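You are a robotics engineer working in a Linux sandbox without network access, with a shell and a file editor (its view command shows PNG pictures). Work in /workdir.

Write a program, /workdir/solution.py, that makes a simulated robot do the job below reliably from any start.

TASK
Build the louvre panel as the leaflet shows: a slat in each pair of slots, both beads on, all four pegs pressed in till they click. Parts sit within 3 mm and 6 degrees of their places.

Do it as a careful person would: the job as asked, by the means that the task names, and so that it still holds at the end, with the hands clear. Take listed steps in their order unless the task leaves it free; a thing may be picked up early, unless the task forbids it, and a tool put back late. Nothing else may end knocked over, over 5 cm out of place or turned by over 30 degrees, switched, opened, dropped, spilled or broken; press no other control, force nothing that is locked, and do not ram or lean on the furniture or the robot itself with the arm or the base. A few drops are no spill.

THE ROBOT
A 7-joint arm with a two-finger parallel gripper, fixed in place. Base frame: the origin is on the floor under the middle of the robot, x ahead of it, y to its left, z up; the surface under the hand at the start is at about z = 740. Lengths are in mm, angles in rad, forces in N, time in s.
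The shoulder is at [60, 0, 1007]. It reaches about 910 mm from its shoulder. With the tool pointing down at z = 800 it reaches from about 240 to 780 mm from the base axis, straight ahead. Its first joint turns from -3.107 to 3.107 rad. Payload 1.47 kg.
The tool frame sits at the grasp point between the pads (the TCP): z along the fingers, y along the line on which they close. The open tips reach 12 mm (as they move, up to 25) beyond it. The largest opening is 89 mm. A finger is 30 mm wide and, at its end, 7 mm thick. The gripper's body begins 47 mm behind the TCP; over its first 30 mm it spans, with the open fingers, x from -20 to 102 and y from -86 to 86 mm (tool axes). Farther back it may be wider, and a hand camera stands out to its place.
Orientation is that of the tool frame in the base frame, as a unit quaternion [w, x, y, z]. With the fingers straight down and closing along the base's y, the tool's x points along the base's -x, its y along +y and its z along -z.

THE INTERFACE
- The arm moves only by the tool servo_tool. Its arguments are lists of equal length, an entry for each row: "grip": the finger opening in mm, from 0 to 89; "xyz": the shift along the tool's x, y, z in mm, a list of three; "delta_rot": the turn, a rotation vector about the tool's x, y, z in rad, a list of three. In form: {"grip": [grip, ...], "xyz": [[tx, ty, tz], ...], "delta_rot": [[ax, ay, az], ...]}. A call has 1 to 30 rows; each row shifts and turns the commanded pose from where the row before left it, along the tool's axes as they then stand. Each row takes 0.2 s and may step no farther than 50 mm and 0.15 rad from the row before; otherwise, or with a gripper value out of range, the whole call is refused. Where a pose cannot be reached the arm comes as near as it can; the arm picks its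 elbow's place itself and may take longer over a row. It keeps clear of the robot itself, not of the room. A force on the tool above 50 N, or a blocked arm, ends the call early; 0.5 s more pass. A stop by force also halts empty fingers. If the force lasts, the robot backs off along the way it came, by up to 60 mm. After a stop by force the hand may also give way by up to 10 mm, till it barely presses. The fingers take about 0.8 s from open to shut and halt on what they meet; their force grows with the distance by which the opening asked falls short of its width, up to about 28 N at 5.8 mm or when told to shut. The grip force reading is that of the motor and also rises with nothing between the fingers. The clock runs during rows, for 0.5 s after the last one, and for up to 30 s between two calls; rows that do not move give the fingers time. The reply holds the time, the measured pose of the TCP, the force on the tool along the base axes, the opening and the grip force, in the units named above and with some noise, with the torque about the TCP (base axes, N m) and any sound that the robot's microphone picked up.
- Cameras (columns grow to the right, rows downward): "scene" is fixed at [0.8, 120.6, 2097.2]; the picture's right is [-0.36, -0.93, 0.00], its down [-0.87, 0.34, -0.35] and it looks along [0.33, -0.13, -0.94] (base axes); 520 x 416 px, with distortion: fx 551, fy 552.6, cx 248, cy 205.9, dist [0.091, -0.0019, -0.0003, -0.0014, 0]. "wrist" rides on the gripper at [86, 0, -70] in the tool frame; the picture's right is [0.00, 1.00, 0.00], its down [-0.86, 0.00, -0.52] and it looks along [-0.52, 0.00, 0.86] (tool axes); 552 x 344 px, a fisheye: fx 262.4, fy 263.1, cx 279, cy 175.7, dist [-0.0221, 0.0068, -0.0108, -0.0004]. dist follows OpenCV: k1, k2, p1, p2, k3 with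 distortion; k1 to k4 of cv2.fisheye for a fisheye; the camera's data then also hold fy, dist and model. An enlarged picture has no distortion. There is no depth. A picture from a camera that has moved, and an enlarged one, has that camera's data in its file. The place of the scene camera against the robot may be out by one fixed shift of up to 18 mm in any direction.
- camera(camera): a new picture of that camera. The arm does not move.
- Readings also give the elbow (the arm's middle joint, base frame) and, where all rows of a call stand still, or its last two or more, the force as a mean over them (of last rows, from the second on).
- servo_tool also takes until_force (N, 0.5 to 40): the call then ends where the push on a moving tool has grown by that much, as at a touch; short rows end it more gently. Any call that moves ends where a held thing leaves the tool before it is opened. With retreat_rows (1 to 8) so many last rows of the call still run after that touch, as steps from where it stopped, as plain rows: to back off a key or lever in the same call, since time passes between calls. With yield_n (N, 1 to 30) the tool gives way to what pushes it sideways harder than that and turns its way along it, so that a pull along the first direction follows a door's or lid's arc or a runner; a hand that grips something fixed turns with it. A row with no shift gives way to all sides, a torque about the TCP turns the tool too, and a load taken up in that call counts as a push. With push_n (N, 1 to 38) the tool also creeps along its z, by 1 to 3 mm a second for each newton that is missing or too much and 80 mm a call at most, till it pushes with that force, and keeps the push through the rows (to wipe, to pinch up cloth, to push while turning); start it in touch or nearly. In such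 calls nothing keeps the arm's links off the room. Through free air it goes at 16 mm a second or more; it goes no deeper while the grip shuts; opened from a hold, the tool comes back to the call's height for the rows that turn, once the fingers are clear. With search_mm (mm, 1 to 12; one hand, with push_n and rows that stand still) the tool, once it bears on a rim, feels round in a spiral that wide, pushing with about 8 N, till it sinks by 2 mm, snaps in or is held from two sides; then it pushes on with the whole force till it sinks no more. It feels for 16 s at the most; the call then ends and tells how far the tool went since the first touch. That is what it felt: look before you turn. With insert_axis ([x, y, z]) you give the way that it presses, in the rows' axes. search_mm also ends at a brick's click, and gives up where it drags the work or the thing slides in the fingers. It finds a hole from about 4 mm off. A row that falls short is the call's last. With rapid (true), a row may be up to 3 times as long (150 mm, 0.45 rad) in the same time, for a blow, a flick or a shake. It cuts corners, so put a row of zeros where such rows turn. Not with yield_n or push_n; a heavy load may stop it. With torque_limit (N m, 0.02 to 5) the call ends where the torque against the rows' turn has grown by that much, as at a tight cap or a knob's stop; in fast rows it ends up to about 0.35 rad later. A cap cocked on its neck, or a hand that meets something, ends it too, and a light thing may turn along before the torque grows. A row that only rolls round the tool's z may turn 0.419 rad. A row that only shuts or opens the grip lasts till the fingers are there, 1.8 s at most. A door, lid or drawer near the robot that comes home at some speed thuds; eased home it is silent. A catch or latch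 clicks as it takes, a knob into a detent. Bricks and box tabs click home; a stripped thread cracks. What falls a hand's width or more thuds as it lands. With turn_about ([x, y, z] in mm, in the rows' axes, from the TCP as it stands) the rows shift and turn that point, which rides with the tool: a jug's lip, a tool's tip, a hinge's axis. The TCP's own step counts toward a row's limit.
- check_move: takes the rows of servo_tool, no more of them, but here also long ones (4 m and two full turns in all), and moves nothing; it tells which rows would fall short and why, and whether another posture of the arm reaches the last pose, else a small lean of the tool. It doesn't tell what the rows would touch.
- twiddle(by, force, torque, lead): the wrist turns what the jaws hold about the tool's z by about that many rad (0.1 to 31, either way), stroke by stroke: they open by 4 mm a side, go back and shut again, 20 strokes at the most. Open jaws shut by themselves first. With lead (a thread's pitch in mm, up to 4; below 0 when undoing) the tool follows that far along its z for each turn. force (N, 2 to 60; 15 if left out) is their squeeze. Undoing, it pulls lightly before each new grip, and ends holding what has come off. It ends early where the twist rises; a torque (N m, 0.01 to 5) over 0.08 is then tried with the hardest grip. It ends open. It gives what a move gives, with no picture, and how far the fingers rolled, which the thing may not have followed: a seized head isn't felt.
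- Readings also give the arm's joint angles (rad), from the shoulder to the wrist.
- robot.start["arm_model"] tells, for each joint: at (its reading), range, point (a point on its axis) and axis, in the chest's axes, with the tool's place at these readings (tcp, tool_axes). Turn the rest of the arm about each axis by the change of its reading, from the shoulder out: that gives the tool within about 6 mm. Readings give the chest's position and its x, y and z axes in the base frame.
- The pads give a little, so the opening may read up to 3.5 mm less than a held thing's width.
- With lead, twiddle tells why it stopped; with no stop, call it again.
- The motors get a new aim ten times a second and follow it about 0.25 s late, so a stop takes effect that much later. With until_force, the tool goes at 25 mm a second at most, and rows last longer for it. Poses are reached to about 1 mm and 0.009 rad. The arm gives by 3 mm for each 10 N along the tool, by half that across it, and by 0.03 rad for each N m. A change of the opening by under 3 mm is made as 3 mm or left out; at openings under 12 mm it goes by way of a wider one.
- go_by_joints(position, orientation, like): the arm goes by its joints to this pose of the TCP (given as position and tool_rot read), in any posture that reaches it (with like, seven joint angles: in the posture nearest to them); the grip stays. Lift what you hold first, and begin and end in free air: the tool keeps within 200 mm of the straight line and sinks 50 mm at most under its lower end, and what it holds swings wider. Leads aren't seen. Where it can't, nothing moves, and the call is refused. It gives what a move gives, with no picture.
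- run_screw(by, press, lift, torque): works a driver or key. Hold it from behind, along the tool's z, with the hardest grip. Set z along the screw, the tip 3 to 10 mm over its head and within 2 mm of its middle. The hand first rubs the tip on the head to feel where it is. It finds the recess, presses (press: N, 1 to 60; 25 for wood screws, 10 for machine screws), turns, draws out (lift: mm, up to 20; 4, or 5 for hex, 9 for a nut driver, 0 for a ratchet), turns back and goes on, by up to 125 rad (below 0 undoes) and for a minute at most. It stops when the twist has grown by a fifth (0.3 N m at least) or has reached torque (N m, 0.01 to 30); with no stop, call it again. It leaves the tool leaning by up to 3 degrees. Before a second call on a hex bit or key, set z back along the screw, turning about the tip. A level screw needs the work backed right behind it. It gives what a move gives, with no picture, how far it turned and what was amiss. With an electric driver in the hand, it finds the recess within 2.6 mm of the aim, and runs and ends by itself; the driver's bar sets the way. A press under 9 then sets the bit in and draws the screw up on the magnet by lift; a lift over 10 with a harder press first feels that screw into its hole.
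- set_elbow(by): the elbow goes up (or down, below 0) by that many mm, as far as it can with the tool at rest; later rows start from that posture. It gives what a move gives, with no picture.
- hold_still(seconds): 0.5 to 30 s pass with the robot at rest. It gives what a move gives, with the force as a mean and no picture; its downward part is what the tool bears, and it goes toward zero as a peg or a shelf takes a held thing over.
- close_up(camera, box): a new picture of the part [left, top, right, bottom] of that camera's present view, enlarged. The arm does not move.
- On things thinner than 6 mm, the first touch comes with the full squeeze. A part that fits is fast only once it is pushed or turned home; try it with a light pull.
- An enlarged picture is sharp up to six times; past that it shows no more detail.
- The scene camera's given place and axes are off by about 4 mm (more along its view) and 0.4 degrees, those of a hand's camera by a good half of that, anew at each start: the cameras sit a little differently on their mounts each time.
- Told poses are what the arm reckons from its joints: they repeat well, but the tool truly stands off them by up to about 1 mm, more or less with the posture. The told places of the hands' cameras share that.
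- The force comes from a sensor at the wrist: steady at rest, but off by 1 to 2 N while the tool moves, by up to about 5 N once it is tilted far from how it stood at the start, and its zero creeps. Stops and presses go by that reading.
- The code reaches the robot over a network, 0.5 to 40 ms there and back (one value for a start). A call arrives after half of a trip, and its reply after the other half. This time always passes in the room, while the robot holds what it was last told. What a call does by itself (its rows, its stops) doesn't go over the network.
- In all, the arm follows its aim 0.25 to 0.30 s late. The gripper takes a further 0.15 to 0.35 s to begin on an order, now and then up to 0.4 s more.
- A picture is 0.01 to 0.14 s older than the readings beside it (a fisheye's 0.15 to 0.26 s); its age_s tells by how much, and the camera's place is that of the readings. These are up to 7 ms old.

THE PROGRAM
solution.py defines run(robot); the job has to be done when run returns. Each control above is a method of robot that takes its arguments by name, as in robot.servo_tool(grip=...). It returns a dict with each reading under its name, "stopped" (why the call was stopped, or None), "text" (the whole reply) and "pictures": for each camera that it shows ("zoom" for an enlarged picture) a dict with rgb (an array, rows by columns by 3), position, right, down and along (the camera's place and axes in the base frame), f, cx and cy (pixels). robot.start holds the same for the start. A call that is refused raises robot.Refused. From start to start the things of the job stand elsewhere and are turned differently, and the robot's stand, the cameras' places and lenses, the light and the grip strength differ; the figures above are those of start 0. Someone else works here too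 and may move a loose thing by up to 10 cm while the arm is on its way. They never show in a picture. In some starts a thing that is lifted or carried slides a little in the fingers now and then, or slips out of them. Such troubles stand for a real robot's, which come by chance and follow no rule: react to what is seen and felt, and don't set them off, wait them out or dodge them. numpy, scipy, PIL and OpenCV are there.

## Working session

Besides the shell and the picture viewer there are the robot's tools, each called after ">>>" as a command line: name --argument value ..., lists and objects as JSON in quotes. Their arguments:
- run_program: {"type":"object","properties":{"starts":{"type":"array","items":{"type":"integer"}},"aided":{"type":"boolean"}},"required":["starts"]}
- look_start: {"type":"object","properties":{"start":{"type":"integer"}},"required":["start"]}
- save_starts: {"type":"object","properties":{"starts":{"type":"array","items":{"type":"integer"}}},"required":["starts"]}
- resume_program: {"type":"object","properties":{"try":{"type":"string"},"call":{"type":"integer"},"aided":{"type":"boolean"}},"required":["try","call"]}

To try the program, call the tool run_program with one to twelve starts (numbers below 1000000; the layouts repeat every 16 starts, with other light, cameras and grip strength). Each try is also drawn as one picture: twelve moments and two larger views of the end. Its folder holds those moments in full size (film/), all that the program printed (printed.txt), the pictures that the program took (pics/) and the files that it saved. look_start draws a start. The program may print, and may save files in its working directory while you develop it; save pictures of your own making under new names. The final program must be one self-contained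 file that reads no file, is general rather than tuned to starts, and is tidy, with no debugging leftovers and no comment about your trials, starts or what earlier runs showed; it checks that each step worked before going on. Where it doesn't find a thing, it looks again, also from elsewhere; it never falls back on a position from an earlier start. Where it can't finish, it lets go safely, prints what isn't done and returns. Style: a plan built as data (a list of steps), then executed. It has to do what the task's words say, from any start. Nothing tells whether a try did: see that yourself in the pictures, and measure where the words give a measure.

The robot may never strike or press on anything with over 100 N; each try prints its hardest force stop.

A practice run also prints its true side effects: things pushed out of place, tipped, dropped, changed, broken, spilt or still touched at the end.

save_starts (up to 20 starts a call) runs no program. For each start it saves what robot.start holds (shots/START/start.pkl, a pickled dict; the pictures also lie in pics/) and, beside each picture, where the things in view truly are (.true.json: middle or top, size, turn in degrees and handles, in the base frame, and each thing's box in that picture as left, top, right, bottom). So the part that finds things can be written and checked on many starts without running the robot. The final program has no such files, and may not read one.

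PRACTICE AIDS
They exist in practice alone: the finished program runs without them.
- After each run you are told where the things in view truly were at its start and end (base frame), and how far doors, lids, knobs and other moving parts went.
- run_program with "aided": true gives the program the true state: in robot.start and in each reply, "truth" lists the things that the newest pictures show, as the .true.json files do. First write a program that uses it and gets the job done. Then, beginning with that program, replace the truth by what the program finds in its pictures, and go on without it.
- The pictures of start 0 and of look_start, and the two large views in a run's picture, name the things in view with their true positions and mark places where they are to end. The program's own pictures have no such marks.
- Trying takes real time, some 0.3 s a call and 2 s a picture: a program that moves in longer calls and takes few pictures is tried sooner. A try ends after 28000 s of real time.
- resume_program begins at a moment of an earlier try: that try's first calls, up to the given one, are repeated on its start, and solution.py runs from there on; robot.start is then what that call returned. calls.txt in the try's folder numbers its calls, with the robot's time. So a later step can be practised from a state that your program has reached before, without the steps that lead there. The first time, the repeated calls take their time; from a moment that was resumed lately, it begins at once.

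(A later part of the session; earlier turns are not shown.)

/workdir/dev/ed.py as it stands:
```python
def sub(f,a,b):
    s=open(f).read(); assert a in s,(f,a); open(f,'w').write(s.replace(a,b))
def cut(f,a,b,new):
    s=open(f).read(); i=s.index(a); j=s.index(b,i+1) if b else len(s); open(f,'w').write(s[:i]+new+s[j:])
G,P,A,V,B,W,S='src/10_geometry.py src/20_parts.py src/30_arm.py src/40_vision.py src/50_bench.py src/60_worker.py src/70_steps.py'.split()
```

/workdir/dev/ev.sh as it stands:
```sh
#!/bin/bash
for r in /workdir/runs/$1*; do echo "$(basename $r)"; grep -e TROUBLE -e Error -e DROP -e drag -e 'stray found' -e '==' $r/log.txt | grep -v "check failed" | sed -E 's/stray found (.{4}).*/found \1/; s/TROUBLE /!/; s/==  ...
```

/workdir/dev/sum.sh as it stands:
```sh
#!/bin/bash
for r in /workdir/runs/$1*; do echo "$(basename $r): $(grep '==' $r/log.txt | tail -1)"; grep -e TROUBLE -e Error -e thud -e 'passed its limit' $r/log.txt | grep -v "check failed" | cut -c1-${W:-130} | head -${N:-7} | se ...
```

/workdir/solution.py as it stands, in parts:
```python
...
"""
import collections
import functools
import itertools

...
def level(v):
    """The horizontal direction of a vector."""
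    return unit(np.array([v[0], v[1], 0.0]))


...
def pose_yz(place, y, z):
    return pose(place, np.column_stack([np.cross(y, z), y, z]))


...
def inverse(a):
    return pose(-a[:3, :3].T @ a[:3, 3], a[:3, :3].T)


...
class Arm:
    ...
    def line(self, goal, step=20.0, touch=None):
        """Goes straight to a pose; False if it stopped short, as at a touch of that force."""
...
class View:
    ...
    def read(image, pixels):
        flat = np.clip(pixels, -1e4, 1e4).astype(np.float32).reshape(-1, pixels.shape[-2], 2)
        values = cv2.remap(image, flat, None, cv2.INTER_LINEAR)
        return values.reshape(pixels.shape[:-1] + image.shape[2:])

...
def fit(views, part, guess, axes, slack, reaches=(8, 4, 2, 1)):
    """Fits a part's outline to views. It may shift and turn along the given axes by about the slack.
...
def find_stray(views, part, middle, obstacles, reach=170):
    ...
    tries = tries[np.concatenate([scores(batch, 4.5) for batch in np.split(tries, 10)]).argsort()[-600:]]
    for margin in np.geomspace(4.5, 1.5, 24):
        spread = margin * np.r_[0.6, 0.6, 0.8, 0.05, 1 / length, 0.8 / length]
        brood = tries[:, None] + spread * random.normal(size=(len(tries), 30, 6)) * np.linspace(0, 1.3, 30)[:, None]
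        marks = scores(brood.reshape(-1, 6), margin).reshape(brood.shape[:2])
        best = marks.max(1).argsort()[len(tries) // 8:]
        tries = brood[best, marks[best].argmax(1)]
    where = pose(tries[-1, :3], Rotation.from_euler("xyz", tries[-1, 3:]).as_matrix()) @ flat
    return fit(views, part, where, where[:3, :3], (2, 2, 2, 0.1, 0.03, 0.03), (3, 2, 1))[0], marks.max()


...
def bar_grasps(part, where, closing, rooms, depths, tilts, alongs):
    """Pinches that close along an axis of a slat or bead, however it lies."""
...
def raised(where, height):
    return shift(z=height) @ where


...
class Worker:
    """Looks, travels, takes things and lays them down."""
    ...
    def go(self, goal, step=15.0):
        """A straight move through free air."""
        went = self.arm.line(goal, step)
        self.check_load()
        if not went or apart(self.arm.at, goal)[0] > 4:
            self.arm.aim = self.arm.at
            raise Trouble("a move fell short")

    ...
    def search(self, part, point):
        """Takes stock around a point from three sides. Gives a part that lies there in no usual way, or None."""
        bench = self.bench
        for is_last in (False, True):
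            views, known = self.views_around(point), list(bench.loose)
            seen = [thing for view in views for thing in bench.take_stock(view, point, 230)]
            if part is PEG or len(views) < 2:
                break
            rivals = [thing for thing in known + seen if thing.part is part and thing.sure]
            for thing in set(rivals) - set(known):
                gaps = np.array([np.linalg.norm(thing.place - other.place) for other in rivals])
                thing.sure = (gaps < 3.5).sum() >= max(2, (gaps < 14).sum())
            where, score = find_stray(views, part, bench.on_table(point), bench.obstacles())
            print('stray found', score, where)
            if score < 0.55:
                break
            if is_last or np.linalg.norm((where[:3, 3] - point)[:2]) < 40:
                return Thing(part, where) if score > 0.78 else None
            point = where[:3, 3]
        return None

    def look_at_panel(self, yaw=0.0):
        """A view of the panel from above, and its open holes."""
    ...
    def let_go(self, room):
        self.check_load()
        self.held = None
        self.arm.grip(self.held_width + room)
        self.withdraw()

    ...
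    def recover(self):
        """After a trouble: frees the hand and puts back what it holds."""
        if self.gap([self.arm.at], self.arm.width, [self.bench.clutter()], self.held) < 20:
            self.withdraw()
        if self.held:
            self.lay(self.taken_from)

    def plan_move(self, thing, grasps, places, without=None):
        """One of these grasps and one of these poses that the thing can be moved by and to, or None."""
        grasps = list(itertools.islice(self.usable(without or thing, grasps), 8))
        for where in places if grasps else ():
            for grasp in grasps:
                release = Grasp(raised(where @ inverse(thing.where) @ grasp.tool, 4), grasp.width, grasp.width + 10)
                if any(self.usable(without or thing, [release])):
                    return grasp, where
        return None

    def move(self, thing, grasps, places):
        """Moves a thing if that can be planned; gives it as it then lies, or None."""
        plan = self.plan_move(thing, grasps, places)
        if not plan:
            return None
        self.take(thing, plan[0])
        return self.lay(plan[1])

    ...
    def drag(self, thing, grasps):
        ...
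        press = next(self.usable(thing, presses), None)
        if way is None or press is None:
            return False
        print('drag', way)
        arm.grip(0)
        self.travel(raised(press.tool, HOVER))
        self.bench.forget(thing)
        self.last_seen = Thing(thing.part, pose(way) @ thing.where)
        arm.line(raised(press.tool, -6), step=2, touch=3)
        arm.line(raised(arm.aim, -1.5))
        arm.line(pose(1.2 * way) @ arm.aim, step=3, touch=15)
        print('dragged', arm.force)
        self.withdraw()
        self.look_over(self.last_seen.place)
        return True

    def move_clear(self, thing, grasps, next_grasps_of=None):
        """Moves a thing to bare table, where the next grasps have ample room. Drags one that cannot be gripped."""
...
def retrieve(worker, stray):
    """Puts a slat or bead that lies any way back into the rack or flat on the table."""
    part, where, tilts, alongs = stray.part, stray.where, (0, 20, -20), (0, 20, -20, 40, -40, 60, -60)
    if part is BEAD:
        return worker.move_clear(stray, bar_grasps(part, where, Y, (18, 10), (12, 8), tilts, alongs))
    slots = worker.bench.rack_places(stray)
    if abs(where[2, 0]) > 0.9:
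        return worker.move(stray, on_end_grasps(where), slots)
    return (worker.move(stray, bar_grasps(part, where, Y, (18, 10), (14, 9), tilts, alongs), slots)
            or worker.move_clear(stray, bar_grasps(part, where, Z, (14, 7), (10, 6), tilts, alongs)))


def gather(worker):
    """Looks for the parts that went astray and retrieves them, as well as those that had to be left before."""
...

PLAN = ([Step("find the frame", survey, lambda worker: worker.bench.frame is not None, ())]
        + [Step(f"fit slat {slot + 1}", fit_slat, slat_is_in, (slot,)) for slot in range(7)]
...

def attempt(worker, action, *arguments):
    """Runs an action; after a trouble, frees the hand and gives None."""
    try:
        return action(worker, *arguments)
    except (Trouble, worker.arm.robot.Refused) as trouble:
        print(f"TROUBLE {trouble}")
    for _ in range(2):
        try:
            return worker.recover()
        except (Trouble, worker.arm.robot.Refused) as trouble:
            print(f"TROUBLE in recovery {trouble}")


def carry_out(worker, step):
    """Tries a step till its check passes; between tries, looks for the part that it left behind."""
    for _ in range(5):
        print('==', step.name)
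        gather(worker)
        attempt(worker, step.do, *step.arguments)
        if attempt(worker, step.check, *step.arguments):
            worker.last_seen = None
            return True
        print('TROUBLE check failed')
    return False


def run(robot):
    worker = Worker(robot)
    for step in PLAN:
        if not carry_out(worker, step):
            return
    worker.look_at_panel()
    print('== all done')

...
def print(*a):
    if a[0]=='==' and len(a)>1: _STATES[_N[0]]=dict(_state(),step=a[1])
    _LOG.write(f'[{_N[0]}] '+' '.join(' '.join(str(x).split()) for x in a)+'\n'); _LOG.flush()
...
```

View /workdir/tmp/a.png

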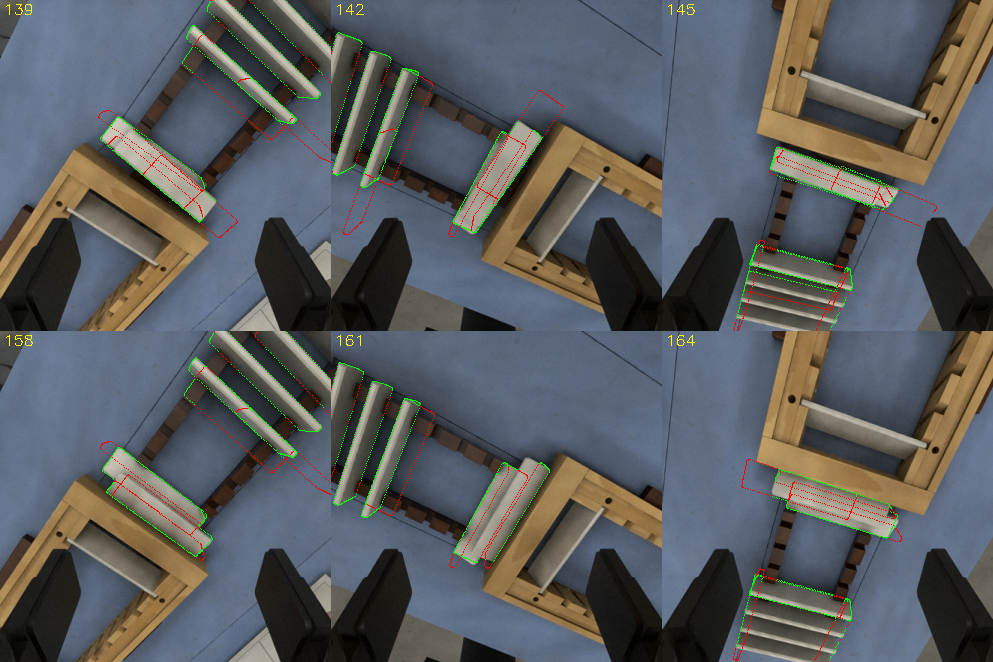

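```bash
cd /workdir && cp -r src tmp/src_ctx3 && cat > tmp/e.py <<'EOF'
exec(open('dev/ed.py').read())
import re
sub(V,'''    return fit(views, part, where, where[:3, :3], (2, 2, 2, 0.1, 0.03, 0.03), (3, 2, 1))[0], marks.max()
''','''    where, agreeing, _ = fit(views, part, where, where[:3, :3], (2, 2, 2, 0.1, 0.03, 0.03), (3, 2, 1))
    return where, (2 * marks.max() + agreeing) / 3
''')
sub(W,"if score < 0.55:","if score < 0.46:")
sub(W,"if score > 0.78 else","if score > 0.69 else")
sub(W,'''        arm.line(raised(press.tool, -6), step=2, touch=3)
''','''        arm.line(raised(press.tool, -20), step=2, touch=3)
''')
sub(W,"raised(where @ inverse(thing.where) @ grasp.tool, 4)","raised(where @ inverse(thing.where) @ grasp.tool, 6)")
sub(S,'''    return (worker.move(stray, bar_grasps(part, where, Y, (18, 10), (14, 9), tilts, alongs), slots)
            or worker.move_clear(stray, bar_grasps(part, where, Z, (14, 7), (10, 6), tilts, alongs)))
''','''    by_edges = list(bar_grasps(part, where, Z, (14, 7), (10, 6), tilts, alongs))
    if abs(where[2, 1]) > 0.82:
        across = level(np.cross(where[:3, 0], Z))
        levelled = pose_yz(where[:3, 3], np.cross(across, where[:3, 0]), across)
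        by_edges[:0] = bar_grasps(part, levelled, Z, (14, 7), (12,), tilts, alongs)
    return (worker.move(stray, bar_grasps(part, where, Y, (18, 10), (14, 9), tilts, alongs), slots)
            or worker.move_clear(stray, by_edges))
''')
cut(S,'def attempt(',None,'''def attempt(worker, action, *arguments):
    """Runs an action; after a trouble, frees the hand and gives None."""
    troubles = (Trouble, worker.arm.robot.Refused)
    try:
        return action(worker, *arguments)
    except troubles as trouble:
        print(f"Trouble: {trouble}")
    for remedy in (worker.recover, worker.recover, worker.set_down):
        with contextlib.suppress(*troubles):
            return remedy()
        print('Trouble in recovery')  #dev
    return None


def carry_out(worker, step):
    """Tries a step till its check passes; between tries, looks for the part that it left behind."""
    for _ in range(TRIES):
        print('==', step.name)  #dev
        gather(worker)
        attempt(worker, step.do, *step.arguments)
        if attempt(worker, step.check, *step.arguments):
            worker.last_seen = None
            return True
        print('Trouble check failed')  #dev
    return False


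def run(robot):
    worker = Worker(robot)
    left = list(itertools.dropwhile(functools.partial(carry_out, worker), PLAN))
    attempt(worker, Worker.stand_back)
    print("Not done: " + ", ".join(step.name for step in left) if left else "The panel is built.")
''')
sub(S,'''PLAN = (''','''TRIES = 6
PLAN = (''')
sub(G,"import collections\n","import collections\nimport contextlib\n")
sub(W,'''    def plan_move(''','''    def set_down(self):
        """The last resort: lowers what the hand holds onto whatever lies beneath, and lets go."""
        if self.held:
            self.arm.line(raised(self.arm.aim, self.bench.table_z - self.arm.aim[2, 3]), step=3, touch=4)
            self.let_go(10)

    def stand_back(self):
        """Takes the open hand up and away from the work."""
        self.recover()
        if self.bench.frame is not None:
            self.look_at_panel()

    def plan_move(''')
for f in (W,S):
    s=open(f).read()
    s=re.sub(r"(?m)^(\s+print\('(?!==|Trouble).*\))$",r"\1  #dev",s)
    open(f,'w').write(s)
EOF
python3 tmp/e.py && cat > build.sh <<'EOF'
#!/bin/bash
# ./build.sh [dev files...]  -> solution.py   (without dev files, lines marked #dev are left out)
cd /workdir
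if [ $# -gt 0 ]; then cat src/*.py "$@" > solution.py; else cat src/*.py | grep -v '#dev$' > solution.py; fi
python3 dev/lint.py
EOF
sed -i 's/TROUBLE /Trouble:? /; s/-e TROUBLE/-e Trouble -e "Not done" -e "is built"/' dev/ev.sh; sed -i 's/-e TROUBLE/-e Trouble/; s/grep .==. \$r/grep -e == -e "Not done" -e "is built" $r/' dev/sum.sh; cat dev/sum.sh; ./build.sh; grep -n "print(" solution.py; wc -l solution.py
```

```text
#!/bin/bash
for r in /workdir/runs/$1*; do echo "$(basename $r): $(grep -e == -e "Not done" -e "is built" $r/log.txt | tail -1)"; grep -e Trouble -e Error -e thud -e 'passed its limit' $r/log.txt | grep -v "check failed" | cut -c1-${W:-130} | head -${N:-7} | sed 's/^/    /'; done
399:def footprint(part, rest, grain):
437:            score = cv2.filter2D(shown, -1, footprint(part, turn(Z, yaw) @ rest, grain),
1697:        print(f"Trouble: {trouble}")
1719:    print("Not done: " + ", ".join(step.name for step in left) if left else "The panel is built.")
1719 solution.py
```

>>> run_program --starts '[43,45]'

```text
start 43: the program ran to its end; ended at 934 s after 645 calls; force stops 0; side effects: none; picture: runs/028_start43/film.png
truly, at the start (base frame, mm): louvre slat middle [162.0, 656.0, 763.0], turned -46.0 degrees; louvre slat middle [184.0, 633.0, 763.0], turned -46.0 degrees; louvre slat middle [207.0, 609.0, 763.0], turned -46.0 degrees; louvre slat middle [229.0, 586.0, 763.0], turned -46.0 degrees; louvre slat middle [251.0, 563.0, 763.0], turned -46.0 degrees; louvre slat middle [273.0, 540.0, 763.0], turned -46.0 degrees; louvre slat middle [295.0, 517.0, 763.0], turned -46.0 degrees; louvre bead middle [618.0, 166.0, 747.0], turned -139.0 degrees; louvre bead middle [647.0, 95.0, 747.0], turned 46.0 degrees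; bead peg middle [868.0, 99.0, 746.0], turned 118.0 degrees; bead peg middle [780.0, 252.0, 746.0], turned -17.0 degrees; bead peg middle [795.0, 144.0, 746.0], turned 15.0 degrees; bead peg middle [611.0, -73.0, 746.0], turned 169.0 degrees; louvre frame middle [460.0, 344.0, 759.0], turned -46.0 degrees
truly, at the end (base frame, mm): louvre slat middle [534.0, 265.0, 759.0], turned -47.0 degrees; louvre slat middle [509.0, 291.0, 759.0], turned -47.0 degrees; louvre slat middle [484.0, 318.0, 759.0], turned -47.0 degrees; louvre slat middle [460.0, 344.0, 759.0], turned -47.0 degrees; louvre slat middle [435.0, 370.0, 759.0], turned -47.0 degrees; louvre slat middle [410.0, 396.0, 759.0], turned -47.0 degrees; louvre slat middle [386.0, 422.0, 759.0], turned -47.0 degrees; louvre bead middle [514.0, 393.0, 782.0], turned -47.0 degrees; louvre bead middle [406.0, 292.0, 782.0], turned 133.0 degrees; bead peg middle [585.0, 324.0, 782.0], turned -115.0 degrees; bead peg middle [334.0, 362.0, 782.0], turned -6.0 degrees; bead peg middle [448.0, 470.0, 782.0], turned 180.0 degrees; bead peg middle [471.0, 217.0, 782.0], turned 115.0 degrees; louvre frame middle [460.0, 343.0, 759.0], turned -47.0 degrees; leaflet middle [747.0, 545.0, 873.0], turned -57.0 degrees
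The panel is built.

start 45: the program ran to its end; ended at 874 s after 576 calls; force stops 0; side effects: none; picture: runs/028_start45/film.png
truly, at the start (base frame, mm): louvre slat middle [534.0, 482.0, 763.0], turned -90.0 degrees; louvre slat middle [534.0, 450.0, 763.0], turned -90.0 degrees; louvre slat middle [533.0, 418.0, 763.0], turned -90.0 degrees; louvre slat middle [533.0, 386.0, 763.0], turned -90.0 degrees; louvre slat middle [533.0, 354.0, 763.0], turned -90.0 degrees; louvre slat middle [533.0, 322.0, 763.0], turned -90.0 degrees; louvre slat middle [533.0, 290.0, 763.0], turned -90.0 degrees; louvre bead middle [536.0, -291.0, 747.0], turned 177.0 degrees; louvre bead middle [631.0, -206.0, 747.0], turned 12.0 degrees; bead peg middle [470.0, -406.0, 746.0], turned 139.0 degrees; bead peg middle [389.0, -224.0, 746.0], turned 158.0 degrees; bead peg middle [580.0, -413.0, 746.0], turned 168.0 degrees; bead peg middle [395.0, -468.0, 746.0], turned 155.0 degrees; louvre frame middle [532.0, 51.0, 759.0], turned -90.0 degrees
truly, at the end (base frame, mm): louvre slat middle [532.0, -56.0, 759.0], turned -91.0 degrees; louvre slat middle [531.0, -20.0, 759.0], turned -91.0 degrees; louvre slat middle [532.0, 16.0, 759.0], turned -91.0 degrees; louvre slat middle [532.0, 52.0, 759.0], turned -91.0 degrees; louvre slat middle [533.0, 88.0, 759.0], turned -91.0 degrees; louvre slat middle [533.0, 124.0, 759.0], turned -91.0 degrees; louvre slat middle [534.0, 160.0, 759.0], turned -91.0 degrees; louvre bead middle [458.0, 52.0, 782.0], turned 89.0 degrees; louvre bead middle [606.0, 51.0, 782.0], turned -91.0 degrees; bead peg middle [612.0, 151.0, 783.0], turned -85.0 degrees; bead peg middle [456.0, 153.0, 781.0], turned 36.0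 degrees; bead peg middle [453.0, -47.0, 782.0], turned 15.0 degrees; bead peg middle [609.0, -49.0, 782.0], turned 114.0 degrees; louvre frame middle [532.0, 52.0, 759.0], turned -91.0 degrees; leaflet middle [883.0, 103.0, 873.0], turned -87.0 degrees
The panel is built.
```

View /workdir/runs/028_start43/film.png

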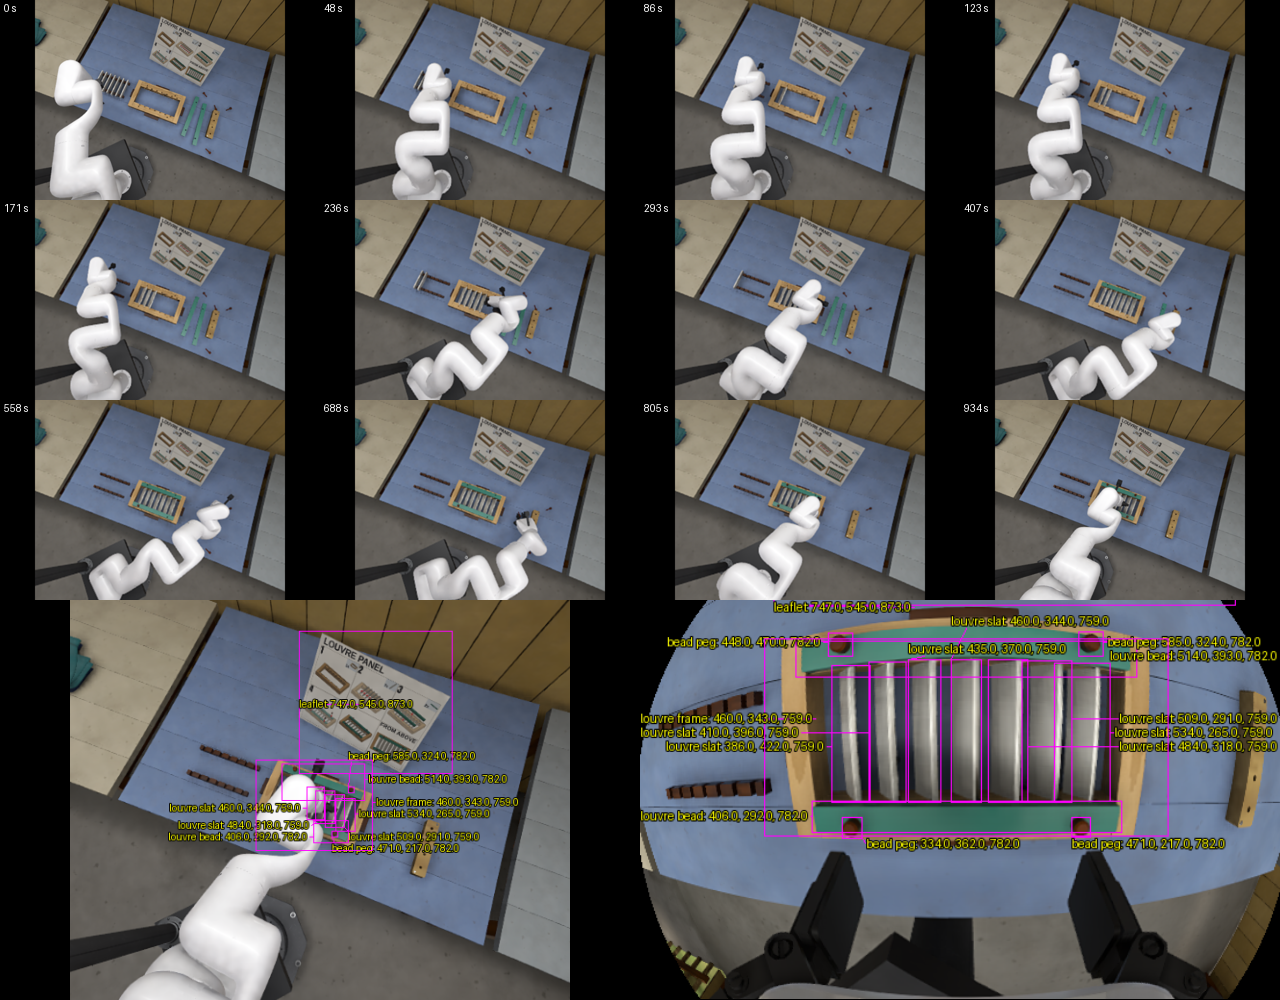

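```bash
cd /workdir && cp solution.py tmp/solution_028.py && ./build.sh dev/debug.py
```

```text
(no output)
```

>>> run_program --starts '[32,33,34,35,36,37,38,39,40,41,42,46]' --aided true

```text
start 32: the program ran to its end; ended at 943 s after 620 calls; force stops 0; side effects: none; picture: runs/029_start32/film.png
truly, at the start (base frame, mm): louvre slat middle [516.0, 378.0, 763.0], turned -95.0 degrees; louvre slat middle [513.0, 346.0, 763.0], turned -95.0 degrees; louvre slat middle [510.0, 314.0, 763.0], turned -95.0 degrees; louvre slat middle [508.0, 282.0, 763.0], turned -95.0 degrees; louvre slat middle [505.0, 251.0, 763.0], turned -95.0 degrees; louvre slat middle [503.0, 219.0, 763.0], turned -95.0 degrees; louvre slat middle [500.0, 187.0, 763.0], turned -95.0 degrees; louvre bead middle [451.0, -290.0, 747.0], turned 175.0 degrees; louvre bead middle [530.0, -359.0, 747.0], turned 169.0 degrees; bead peg middle [347.0, -382.0, 746.0], turned -169.0 degrees; bead peg middle [324.0, -448.0, 746.0], turned 101.0 degrees; bead peg middle [332.0, -172.0, 746.0], turned 150.0 degrees; bead peg middle [633.0, -222.0, 746.0], turned 92.0 degrees; louvre frame middle [480.0, -51.0, 759.0], turned -95.0 degrees; leaflet middle [811.0, 56.0, 873.0], turned -91.0 degrees
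truly, at the end (base frame, mm): louvre slat middle [471.0, -158.0, 759.0], turned -95.0 degrees; louvre slat middle [474.0, -122.0, 759.0], turned -95.0 degrees; louvre slat middle [477.0, -87.0, 759.0], turned -95.0 degrees; louvre slat middle [480.0, -51.0, 759.0], turned -95.0 degrees; louvre slat middle [484.0, -15.0, 759.0], turned -95.0 degrees; louvre slat middle [487.0, 21.0, 759.0], turned -95.0 degrees; louvre slat middle [489.0, 57.0, 759.0], turned -95.0 degrees; louvre bead middle [553.0, -57.0, 782.0], turned -95.0 degrees; louvre bead middle [407.0, -45.0, 782.0], turned 85.0 degrees; bead peg middle [394.0, -144.0, 782.0], turned 15.0 degrees; bead peg middle [549.0, -157.0, 782.0], turned 16.0 degrees; bead peg middle [411.0, 55.0, 783.0], turned 15.0 degrees; bead peg middle [566.0, 42.0, 783.0], turned 15.0 degrees; louvre frame middle [480.0, -51.0, 759.0], turned -95.0 degrees; leaflet middle [811.0, 56.0, 873.0], turned -91.0 degrees

start 33: the program ran to its end; ended at 830 s after 568 calls; force stops 0; side effects: none; picture: runs/029_start33/film.png
truly, at the start (base frame, mm): louvre slat middle [429.0, 523.0, 763.0], turned -84.0 degrees; louvre slat middle [432.0, 491.0, 763.0], turned -84.0 degrees; louvre slat middle [436.0, 459.0, 763.0], turned -84.0 degrees; louvre slat middle [439.0, 427.0, 763.0], turned -84.0 degrees; louvre slat middle [443.0, 395.0, 763.0], turned -84.0 degrees; louvre slat middle [447.0, 364.0, 763.0], turned -84.0 degrees; louvre slat middle [450.0, 332.0, 763.0], turned -84.0 degrees; louvre bead middle [536.0, -147.0, 747.0], turned -178.0 degrees; louvre bead middle [461.0, -222.0, 747.0], turned 4.0 degrees; bead peg middle [594.0, -353.0, 746.0], turned -76.0 degrees; bead peg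 middle [365.0, -18.0, 746.0], turned 146.0 degrees; bead peg middle [704.0, -219.0, 746.0], turned 64.0 degrees; bead peg middle [438.0, -373.0, 746.0], turned 163.0 degrees; louvre frame middle [477.0, 94.0, 759.0], turned -84.0 degrees
truly, at the end (base frame, mm): louvre slat middle [488.0, -12.0, 759.0], turned -84.0 degrees; louvre slat middle [481.0, 59.0, 759.0], turned -84.0 degrees; louvre slat middle [484.0, 23.0, 759.0], turned -84.0 degrees; louvre slat middle [477.0, 95.0, 759.0], turned -84.0 degrees; louvre slat middle [474.0, 131.0, 759.0], turned -84.0 degrees; louvre slat middle [470.0, 167.0, 759.0], turned -84.0 degrees; louvre slat middle [466.0, 202.0, 759.0], turned -84.0 degrees; louvre bead middle [550.0, 102.0, 782.0], turned -84.0 degrees; louvre bead middle [404.0, 87.0, 782.0], turned 96.0 degrees; bead peg middle [410.0, -13.0, 783.0], turned 15.0 degrees; bead peg middle [389.0, 186.0, 783.0], turned 35.0 degrees; bead peg middle [544.0, 202.0, 782.0], turned -15.0 degrees; bead peg middle [565.0, 3.0, 782.0], turned 16.0 degrees; louvre frame middle [477.0, 95.0, 759.0], turned -84.0 degrees; leaflet middle [800.0, 98.0, 873.0], turned -79.0 degrees

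start 34: the program ran to its end; ended at 797 s after 554 calls; force stops 0; side effects: none; picture: runs/029_start34/film.png
truly, at the start (base frame, mm): louvre slat middle [528.0, 486.0, 763.0], turned -96.0 degrees; louvre slat middle [524.0, 455.0, 763.0], turned -96.0 degrees; louvre slat middle [521.0, 423.0, 763.0], turned -96.0 degrees; louvre slat middle [517.0, 391.0, 763.0], turned -96.0 degrees; louvre slat middle [514.0, 359.0, 763.0], turned -96.0 degrees; louvre slat middle [510.0, 327.0, 763.0], turned -96.0 degrees; louvre slat middle [507.0, 296.0, 763.0], turned -96.0 degrees; louvre bead middle [448.0, -184.0, 747.0], turned 173.0 degrees; louvre bead middle [457.0, -237.0, 747.0], turned -7.0 degrees; bead peg middle [677.0, -323.0, 746.0], turned -40.0 degrees; bead peg middle [594.0, -127.0, 746.0], turned 63.0 degrees; bead peg middle [442.0, -371.0, 746.0], turned -130.0 degrees; bead peg middle [414.0, -279.0, 746.0], turned 118.0 degrees; louvre frame middle [480.0, 58.0, 759.0], turned -96.0 degrees
truly, at the end (base frame, mm): louvre slat middle [471.0, -13.0, 759.0], turned -96.0 degrees; louvre slat middle [467.0, -49.0, 759.0], turned -96.0 degrees; louvre slat middle [475.0, 23.0, 759.0], turned -96.0 degrees; louvre slat middle [479.0, 59.0, 759.0], turned -96.0 degrees; louvre slat middle [484.0, 94.0, 759.0], turned -96.0 degrees; louvre slat middle [488.0, 130.0, 759.0], turned -96.0 degrees; louvre slat middle [492.0, 166.0, 759.0], turned -96.0 degrees; louvre bead middle [553.0, 50.0, 782.0], turned -96.0 degrees; louvre bead middle [407.0, 66.0, 782.0], turned 84.0 degrees; bead peg middle [391.0, -32.0, 782.0], turned -16.0 degrees; bead peg middle [414.0, 167.0, 783.0], turned 31.0 degrees; bead peg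 middle [546.0, -49.0, 782.0], turned 78.0 degrees; bead peg middle [569.0, 149.0, 782.0], turned -5.0 degrees; louvre frame middle [480.0, 59.0, 759.0], turned -96.0 degrees; leaflet middle [792.0, 123.0, 873.0], turned -113.0 degrees

start 35: the program ran to its end; ended at 1240 s after 792 calls; force stops 0; side effects: none; picture: runs/029_start35/film.png
truly, at the start (base frame, mm): louvre slat middle [512.0, 406.0, 763.0], turned -95.0 degrees; louvre slat middle [510.0, 374.0, 763.0], turned -95.0 degrees; louvre slat middle [507.0, 342.0, 763.0], turned -95.0 degrees; louvre slat middle [504.0, 310.0, 763.0], turned -95.0 degrees; louvre slat middle [501.0, 278.0, 763.0], turned -95.0 degrees; louvre slat middle [499.0, 246.0, 763.0], turned -95.0 degrees; louvre slat middle [496.0, 215.0, 763.0], turned -95.0 degrees; louvre bead middle [557.0, -532.0, 747.0], turned 8.0 degrees; louvre bead middle [403.0, -340.0, 747.0], turned -4.0 degrees; bead peg middle [271.0, -276.0, 746.0], turned -179.0 degrees; bead peg middle [334.0, -221.0, 746.0], turned -93.0 degrees; bead peg middle [404.0, -285.0, 746.0], turned -59.0 degrees; bead peg middle [296.0, -456.0, 746.0], turned -158.0 degrees; louvre frame middle [476.0, -24.0, 759.0], turned -95.0 degrees
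truly, at the end (base frame, mm): louvre slat middle [470.0, -95.0, 759.0], turned -95.0 degrees; louvre slat middle [473.0, -59.0, 759.0], turned -95.0 degrees; louvre slat middle [466.0, -131.0, 759.0], turned 85.0 degrees; louvre slat middle [476.0, -23.0, 759.0], turned -95.0 degrees; louvre slat middle [479.0, 13.0, 759.0], turned 85.0 degrees; louvre slat middle [483.0, 48.0, 759.0], turned -95.0 degrees; louvre slat middle [485.0, 84.0, 759.0], turned -95.0 degrees; louvre bead middle [402.0, -17.0, 782.0], turned 85.0 degrees; louvre bead middle [549.0, -31.0, 782.0], turned -95.0 degrees; bead peg middle [389.0, -116.0, 783.0], turned -35.0 degrees; bead peg middle [562.0, 69.0, 782.0], turned -15.0 degrees; bead peg middle [407.0, 83.0, 782.0], turned 33.0 degrees; bead peg middle [544.0, -130.0, 782.0], turned -15.0 degrees; louvre frame middle [476.0, -24.0, 759.0], turned -95.0 degrees; leaflet middle [828.0, 55.0, 873.0], turned -76.0 degrees

start 36: the program ran to its end; ended at 836 s after 564 calls; force stops 0; side effects: none; picture: runs/029_start36/film.png
truly, at the start (base frame, mm): louvre slat middle [631.0, 464.0, 763.0], turned -91.0 degrees; louvre slat middle [630.0, 432.0, 763.0], turned -91.0 degrees; louvre slat middle [630.0, 400.0, 763.0], turned -91.0 degrees; louvre slat middle [629.0, 368.0, 763.0], turned -91.0 degrees; louvre slat middle [628.0, 336.0, 763.0], turned -91.0 degrees; louvre slat middle [627.0, 304.0, 763.0], turned -91.0 degrees; louvre slat middle [627.0, 272.0, 763.0], turned -91.0 degrees; louvre bead middle [560.0, -199.0, 747.0], turned -12.0 degrees; louvre bead middle [455.0, -421.0, 747.0], turned 88.0 degrees; bead peg middle [721.0, -434.0, 746.0], turned -27.0 degrees; bead peg middle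 [736.0, -173.0, 746.0], turned -135.0 degrees; bead peg middle [701.0, -291.0, 746.0], turned -110.0 degrees; bead peg middle [451.0, -54.0, 746.0], turned -145.0 degrees; louvre frame middle [621.0, 33.0, 759.0], turned -91.0 degrees
truly, at the end (base frame, mm): louvre slat middle [618.0, -75.0, 759.0], turned -91.0 degrees; louvre slat middle [619.0, -39.0, 759.0], turned -91.0 degrees; louvre slat middle [620.0, -3.0, 759.0], turned -91.0 degrees; louvre slat middle [621.0, 33.0, 759.0], turned -91.0 degrees; louvre slat middle [622.0, 69.0, 759.0], turned -91.0 degrees; louvre slat middle [623.0, 105.0, 759.0], turned -91.0 degrees; louvre slat middle [624.0, 141.0, 759.0], turned -91.0 degrees; louvre bead middle [695.0, 30.0, 782.0], turned -91.0 degrees; louvre bead middle [547.0, 34.0, 782.0], turned 89.0 degrees; bead peg middle [696.0, -69.0, 782.0], turned -166.0 degrees; bead peg middle [701.0, 131.0, 782.0], turned 174.0 degrees; bead peg middle [540.0, -65.0, 781.0], turned -17.0 degrees; bead peg middle [545.0, 135.0, 782.0], turned -165.0 degrees; louvre frame middle [621.0, 33.0, 759.0], turned -91.0 degrees; leaflet middle [955.0, -84.0, 873.0], turned -90.0 degrees

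start 37: the program ran to its end; ended at 167 s after 133 calls; force stops 0; side effects: none; picture: runs/029_start37/film.png
truly, at the start (base frame, mm): louvre slat middle [472.0, 324.0, 763.0], turned -91.0 degrees; louvre slat middle [471.0, 292.0, 763.0], turned -91.0 degrees; louvre slat middle [470.0, 260.0, 763.0], turned -91.0 degrees; louvre slat middle [469.0, 228.0, 763.0], turned -91.0 degrees; louvre slat middle [469.0, 196.0, 763.0], turned -91.0 degrees; louvre slat middle [468.0, 164.0, 763.0], turned -91.0 degrees; louvre slat middle [467.0, 132.0, 763.0], turned -91.0 degrees; louvre bead middle [395.0, -341.0, 747.0], turned -17.0 degrees; louvre bead middle [439.0, -577.0, 747.0], turned -170.0 degrees; bead peg middle [628.0, -434.0, 746.0], turned -154.0 degrees; bead peg middle [291.0, -95.0, 746.0], turned -180.0 degrees; bead peg middle [666.0, -358.0, 746.0], turned -52.0 degrees; bead peg middle [629.0, -166.0, 746.0], turned 87.0 degrees; louvre frame middle [461.0, -107.0, 759.0], turned -91.0 degrees; leaflet middle [807.0, -54.0, 873.0], turned -89.0 degrees
truly, at the end (base frame, mm): louvre slat middle [472.0, 324.0, 763.0], turned -91.0 degrees; louvre slat middle [471.0, 292.0, 763.0], turned -91.0 degrees; louvre slat middle [470.0, 260.0, 763.0], turned -91.0 degrees; louvre slat middle [469.0, 228.0, 763.0], turned -91.0 degrees; louvre slat middle [469.0, 196.0, 763.0], turned -91.0 degrees; louvre slat middle [468.0, 164.0, 763.0], turned -91.0 degrees; louvre slat middle [467.0, 132.0, 763.0], turned -91.0 degrees; louvre bead middle [395.0, -341.0, 747.0], turned -17.0 degrees; louvre bead middle [439.0, -577.0, 747.0], turned -170.0 degrees; bead peg middle [628.0, -434.0, 746.0], turned -154.0 degrees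; bead peg middle [291.0, -95.0, 746.0], turned -180.0 degrees; bead peg middle [666.0, -358.0, 746.0], turned -52.0 degrees; bead peg middle [629.0, -166.0, 746.0], turned 87.0 degrees

start 38: the program ran to its end; ended at 821 s after 558 calls; force stops 0; side effects: none; picture: runs/029_start38/film.png
truly, at the start (base frame, mm): louvre slat middle [460.0, 403.0, 763.0], turned -90.0 degrees; louvre slat middle [460.0, 371.0, 763.0], turned -90.0 degrees; louvre slat middle [459.0, 339.0, 763.0], turned -90.0 degrees; louvre slat middle [459.0, 307.0, 763.0], turned -90.0 degrees; louvre slat middle [459.0, 275.0, 763.0], turned -90.0 degrees; louvre slat middle [459.0, 243.0, 763.0], turned -90.0 degrees; louvre slat middle [459.0, 211.0, 763.0], turned -90.0 degrees; louvre bead middle [491.0, -261.0, 747.0], turned -177.0 degrees; louvre bead middle [594.0, -448.0, 747.0], turned 69.0 degrees; bead peg middle [320.0, -423.0, 746.0], turned -18.0 degrees; bead peg middle [630.0, -192.0, 746.0], turned 116.0 degrees; bead peg middle [319.0, -492.0, 746.0], turned -169.0 degrees; bead peg middle [475.0, -506.0, 746.0], turned 108.0 degrees; louvre frame middle [459.0, -28.0, 759.0], turned -90.0 degrees
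truly, at the end (base frame, mm): louvre slat middle [457.0, -136.0, 759.0], turned -90.0 degrees; louvre slat middle [458.0, -100.0, 759.0], turned -90.0 degrees; louvre slat middle [458.0, -64.0, 759.0], turned -90.0 degrees; louvre slat middle [458.0, -28.0, 759.0], turned -90.0 degrees; louvre slat middle [459.0, 8.0, 759.0], turned -90.0 degrees; louvre slat middle [459.0, 44.0, 759.0], turned -90.0 degrees; louvre slat middle [459.0, 80.0, 759.0], turned -90.0 degrees; louvre bead middle [384.0, -28.0, 782.0], turned 90.0 degrees; louvre bead middle [531.0, -28.0, 782.0], turned -90.0 degrees; bead peg middle [537.0, 72.0, 782.0], turned -15.0 degrees; bead peg middle [381.0, 73.0, 783.0], turned 35.0 degrees; bead peg middle [379.0, -127.0, 782.0], turned -35.0 degrees; bead peg middle [535.0, -128.0, 782.0], turned 15.0 degrees; louvre frame middle [458.0, -28.0, 759.0], turned -90.0 degrees; leaflet middle [799.0, -1.0, 873.0], turned -84.0 degrees

start 39: the program ran to its end; ended at 926 s after 631 calls; force stops 1, the hardest at 50 N; side effects: none; picture: runs/029_start39/film.png
truly, at the start (base frame, mm): louvre slat middle [510.0, 305.0, 763.0], turned -95.0 degrees; louvre slat middle [508.0, 273.0, 763.0], turned -95.0 degrees; louvre slat middle [505.0, 241.0, 763.0], turned -95.0 degrees; louvre slat middle [502.0, 209.0, 763.0], turned -95.0 degrees; louvre slat middle [499.0, 177.0, 763.0], turned -95.0 degrees; louvre slat middle [496.0, 145.0, 763.0], turned -95.0 degrees; louvre slat middle [493.0, 113.0, 763.0], turned -95.0 degrees; louvre bead middle [301.0, -351.0, 747.0], turned 90.0 degrees; louvre bead middle [566.0, -457.0, 747.0], turned 175.0 degrees; bead peg middle [399.0, -400.0, 746.0], turned 41.0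 degrees; bead peg middle [546.0, -533.0, 746.0], turned 142.0 degrees; bead peg middle [630.0, -341.0, 746.0], turned -40.0 degrees; bead peg middle [594.0, -554.0, 746.0], turned 102.0 degrees; louvre frame middle [472.0, -125.0, 759.0], turned -95.0 degrees; leaflet middle [834.0, -160.0, 873.0], turned -81.0 degrees
truly, at the end (base frame, mm): louvre slat middle [461.0, -231.0, 759.0], turned -96.0 degrees; louvre slat middle [465.0, -196.0, 759.0], turned -96.0 degrees; louvre slat middle [469.0, -160.0, 759.0], turned -96.0 degrees; louvre slat middle [472.0, -124.0, 759.0], turned -96.0 degrees; louvre slat middle [475.0, -88.0, 759.0], turned -96.0 degrees; louvre slat middle [479.0, -52.0, 759.0], turned -96.0 degrees; louvre slat middle [483.0, -17.0, 759.0], turned -96.0 degrees; louvre bead middle [399.0, -117.0, 782.0], turned 84.0 degrees; louvre bead middle [545.0, -132.0, 782.0], turned -96.0 degrees; bead peg middle [560.0, -33.0, 782.0], turned 15.0 degrees; bead peg middle [384.0, -216.0, 781.0], turned -85.0 degrees; bead peg middle [405.0, -17.0, 783.0], turned 18.0 degrees; bead peg middle [539.0, -232.0, 782.0], turned -5.0 degrees; louvre frame middle [472.0, -124.0, 759.0], turned -96.0 degrees; leaflet middle [834.0, -160.0, 873.0], turned -81.0 degrees

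start 40: the program ran to its end; ended at 3370 s after 1753 calls; force stops 11, the hardest at 50 N; side effects: none; picture: runs/029_start40/film.png
truly, at the start (base frame, mm): louvre slat middle [505.0, 408.0, 763.0], turned -91.0 degrees; louvre slat middle [504.0, 376.0, 763.0], turned -91.0 degrees; louvre slat middle [503.0, 344.0, 763.0], turned -91.0 degrees; louvre slat middle [502.0, 312.0, 763.0], turned -91.0 degrees; louvre slat middle [502.0, 280.0, 763.0], turned -91.0 degrees; louvre slat middle [501.0, 248.0, 763.0], turned -91.0 degrees; louvre slat middle [500.0, 216.0, 763.0], turned -91.0 degrees; louvre bead middle [503.0, -248.0, 747.0], turned -178.0 degrees; louvre bead middle [663.0, -332.0, 747.0], turned 176.0 degrees; bead peg middle [326.0, -308.0, 746.0], turned -167.0 degrees; bead peg middle [379.0, -308.0, 746.0], turned 67.0 degrees; bead peg middle [478.0, -321.0, 746.0], turned -133.0 degrees; bead peg middle [617.0, -145.0, 746.0], turned -29.0 degrees; louvre frame middle [495.0, -23.0, 759.0], turned -91.0 degrees; leaflet middle [820.0, -35.0, 873.0], turned -107.0 degrees
truly, at the end (base frame, mm): louvre slat middle [494.0, -93.0, 759.0], turned -91.0 degrees; louvre slat middle [494.0, -57.0, 759.0], turned -91.0 degrees; louvre slat middle [526.0, 183.0, 747.0], turned 85.0 degrees; louvre slat middle [495.0, -21.0, 759.0], turned -91.0 degrees; louvre slat middle [496.0, 15.0, 759.0], turned -91.0 degrees; louvre slat middle [497.0, 51.0, 759.0], turned -91.0 degrees; louvre slat middle [497.0, 87.0, 759.0], turned -91.0 degrees; louvre bead middle [503.0, -248.0, 747.0], turned -178.0 degrees; louvre bead middle [663.0, -332.0, 747.0], turned 176.0 degrees; bead peg middle [326.0, -308.0, 746.0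], turned -167.0 degrees; bead peg middle [379.0, -308.0, 746.0], turned 67.0 degrees; bead peg middle [478.0, -321.0, 746.0], turned -133.0 degrees; bead peg middle [617.0, -145.0, 746.0], turned -29.0 degrees; louvre frame middle [495.0, -22.0, 759.0], turned -91.0 degrees; leaflet middle [820.0, -35.0, 873.0], turned -107.0 degrees

start 41: the program ran to its end; ended at 429 s after 291 calls; force stops 0; side effects: none; picture: runs/029_start41/film.png
truly, at the start (base frame, mm): louvre slat middle [495.0, 399.0, 763.0], turned -92.0 degrees; louvre slat middle [494.0, 367.0, 763.0], turned -92.0 degrees; louvre slat middle [493.0, 335.0, 763.0], turned -92.0 degrees; louvre slat middle [492.0, 303.0, 763.0], turned -92.0 degrees; louvre slat middle [491.0, 271.0, 763.0], turned -92.0 degrees; louvre slat middle [490.0, 239.0, 763.0], turned -92.0 degrees; louvre slat middle [489.0, 207.0, 763.0], turned -92.0 degrees; louvre bead middle [413.0, -282.0, 747.0], turned 175.0 degrees; louvre bead middle [614.0, -126.0, 747.0], turned -94.0 degrees; bead peg middle [337.0, -360.0, 746.0], turned -127.0 degrees; bead peg middle [521.0, -391.0, 746.0], turned -167.0 degrees; bead peg middle [623.0, -453.0, 746.0], turned -129.0 degrees; bead peg middle [305.0, -219.0, 746.0], turned 171.0 degrees; louvre frame middle [482.0, -32.0, 759.0], turned -92.0 degrees
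truly, at the end (base frame, mm): louvre slat middle [495.0, 399.0, 763.0], turned -92.0 degrees; louvre slat middle [494.0, 367.0, 763.0], turned -92.0 degrees; louvre slat middle [493.0, 335.0, 763.0], turned -92.0 degrees; louvre slat middle [492.0, 303.0, 763.0], turned -92.0 degrees; louvre slat middle [490.0, 270.0, 764.0], turned -92.0 degrees; louvre slat middle [491.0, 239.0, 764.0], turned -92.0 degrees; louvre slat middle [486.0, 77.0, 759.0], turned -92.0 degrees; louvre bead middle [413.0, -282.0, 747.0], turned 175.0 degrees; louvre bead middle [614.0, -126.0, 747.0], turned -94.0 degrees; bead peg middle [337.0, -360.0, 746.0], turned -127.0 degrees; bead peg middle [521.0, -391.0, 746.0], turned -167.0 degrees; bead peg middle [623.0, -453.0, 746.0], turned -129.0 degrees; bead peg middle [305.0, -219.0, 746.0], turned 171.0 degrees; louvre frame middle [482.0, -31.0, 759.0], turned -92.0 degrees; leaflet middle [804.0, -31.0, 873.0], turned -81.0 degrees

start 42: the program ran to its end; ended at 937 s after 626 calls; force stops 1, the hardest at 50 N; side effects: none; picture: runs/029_start42/film.png
truly, at the start (base frame, mm): louvre slat middle [533.0, 530.0, 763.0], turned -88.0 degrees; louvre slat middle [534.0, 498.0, 763.0], turned -88.0 degrees; louvre slat middle [535.0, 466.0, 763.0], turned -88.0 degrees; louvre slat middle [537.0, 434.0, 763.0], turned -88.0 degrees; louvre slat middle [538.0, 402.0, 763.0], turned -88.0 degrees; louvre slat middle [539.0, 370.0, 763.0], turned -88.0 degrees; louvre slat middle [540.0, 338.0, 763.0], turned -88.0 degrees; louvre bead middle [400.0, 28.0, 747.0], turned -99.0 degrees; louvre bead middle [489.0, -194.0, 747.0], turned 161.0 degrees; bead peg middle [645.0, -340.0, 746.0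], turned -103.0 degrees; bead peg middle [661.0, -267.0, 746.0], turned -175.0 degrees; bead peg middle [512.0, -393.0, 746.0], turned -102.0 degrees; bead peg middle [708.0, -19.0, 746.0], turned -21.0 degrees; louvre frame middle [550.0, 99.0, 759.0], turned -88.0 degrees; leaflet middle [850.0, 128.0, 873.0], turned -87.0 degrees
truly, at the end (base frame, mm): louvre slat middle [554.0, -8.0, 759.0], turned -88.0 degrees; louvre slat middle [552.0, 28.0, 759.0], turned -88.0 degrees; louvre slat middle [551.0, 64.0, 759.0], turned -88.0 degrees; louvre slat middle [550.0, 100.0, 759.0], turned -88.0 degrees; louvre slat middle [548.0, 136.0, 759.0], turned -88.0 degrees; louvre slat middle [546.0, 208.0, 759.0], turned -88.0 degrees; louvre slat middle [548.0, 172.0, 759.0], turned -88.0 degrees; louvre bead middle [623.0, 102.0, 782.0], turned -88.0 degrees; louvre bead middle [476.0, 96.0, 782.0], turned 92.0 degrees; bead peg middle [476.0, -3.0, 782.0], turned 15.0 degrees; bead peg middle [624.0, 202.0, 782.0], turned 124.0 degrees; bead peg middle [631.0, 3.0, 782.0], turned 135.0 degrees; bead peg middle [468.0, 197.0, 782.0], turned -15.0 degrees; louvre frame middle [550.0, 100.0, 759.0], turned -88.0 degrees; leaflet middle [850.0, 128.0, 873.0], turned -87.0 degrees

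start 46: the program ran to its end; ended at 832 s after 564 calls; force stops 0; side effects: none; picture: runs/029_start46/film.png
truly, at the start (base frame, mm): louvre slat middle [609.0, 386.0, 763.0], turned -97.0 degrees; louvre slat middle [605.0, 355.0, 763.0], turned -97.0 degrees; louvre slat middle [601.0, 323.0, 763.0], turned -97.0 degrees; louvre slat middle [597.0, 291.0, 763.0], turned -97.0 degrees; louvre slat middle [594.0, 259.0, 763.0], turned -97.0 degrees; louvre slat middle [590.0, 227.0, 763.0], turned -97.0 degrees; louvre slat middle [586.0, 196.0, 763.0], turned -97.0 degrees; louvre bead middle [488.0, -266.0, 747.0], turned 163.0 degrees; louvre bead middle [511.0, -338.0, 747.0], turned -7.0 degrees; bead peg middle [789.0, -347.0, 746.0], turned -28.0 degrees; bead peg middle [403.0, -520.0, 746.0], turned -40.0 degrees; bead peg middle [525.0, -516.0, 746.0], turned -66.0 degrees; bead peg middle [438.0, -375.0, 746.0], turned -165.0 degrees; louvre frame middle [557.0, -42.0, 759.0], turned -97.0 degrees
truly, at the end (base frame, mm): louvre slat middle [544.0, -148.0, 759.0], turned -97.0 degrees; louvre slat middle [549.0, -113.0, 759.0], turned -97.0 degrees; louvre slat middle [553.0, -77.0, 759.0], turned -97.0 degrees; louvre slat middle [558.0, -41.0, 759.0], turned -97.0 degrees; louvre slat middle [562.0, -5.0, 759.0], turned -97.0 degrees; louvre slat middle [567.0, 30.0, 759.0], turned -97.0 degrees; louvre slat middle [571.0, 66.0, 759.0], turned -97.0 degrees; louvre bead middle [484.0, -33.0, 782.0], turned 83.0 degrees; louvre bead middle [630.0, -51.0, 782.0], turned -97.0 degrees; bead peg middle [647.0, 48.0, 782.0], turned -105.0 degrees; bead peg middle [622.0, -150.0, 783.0], turned -154.0 degrees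; bead peg middle [467.0, -131.0, 782.0], turned -35.0 degrees; bead peg middle [492.0, 68.0, 782.0], turned 95.0 degrees; louvre frame middle [557.0, -41.0, 759.0], turned -97.0 degrees; leaflet middle [817.0, 10.0, 873.0], turned -106.0 degrees
```

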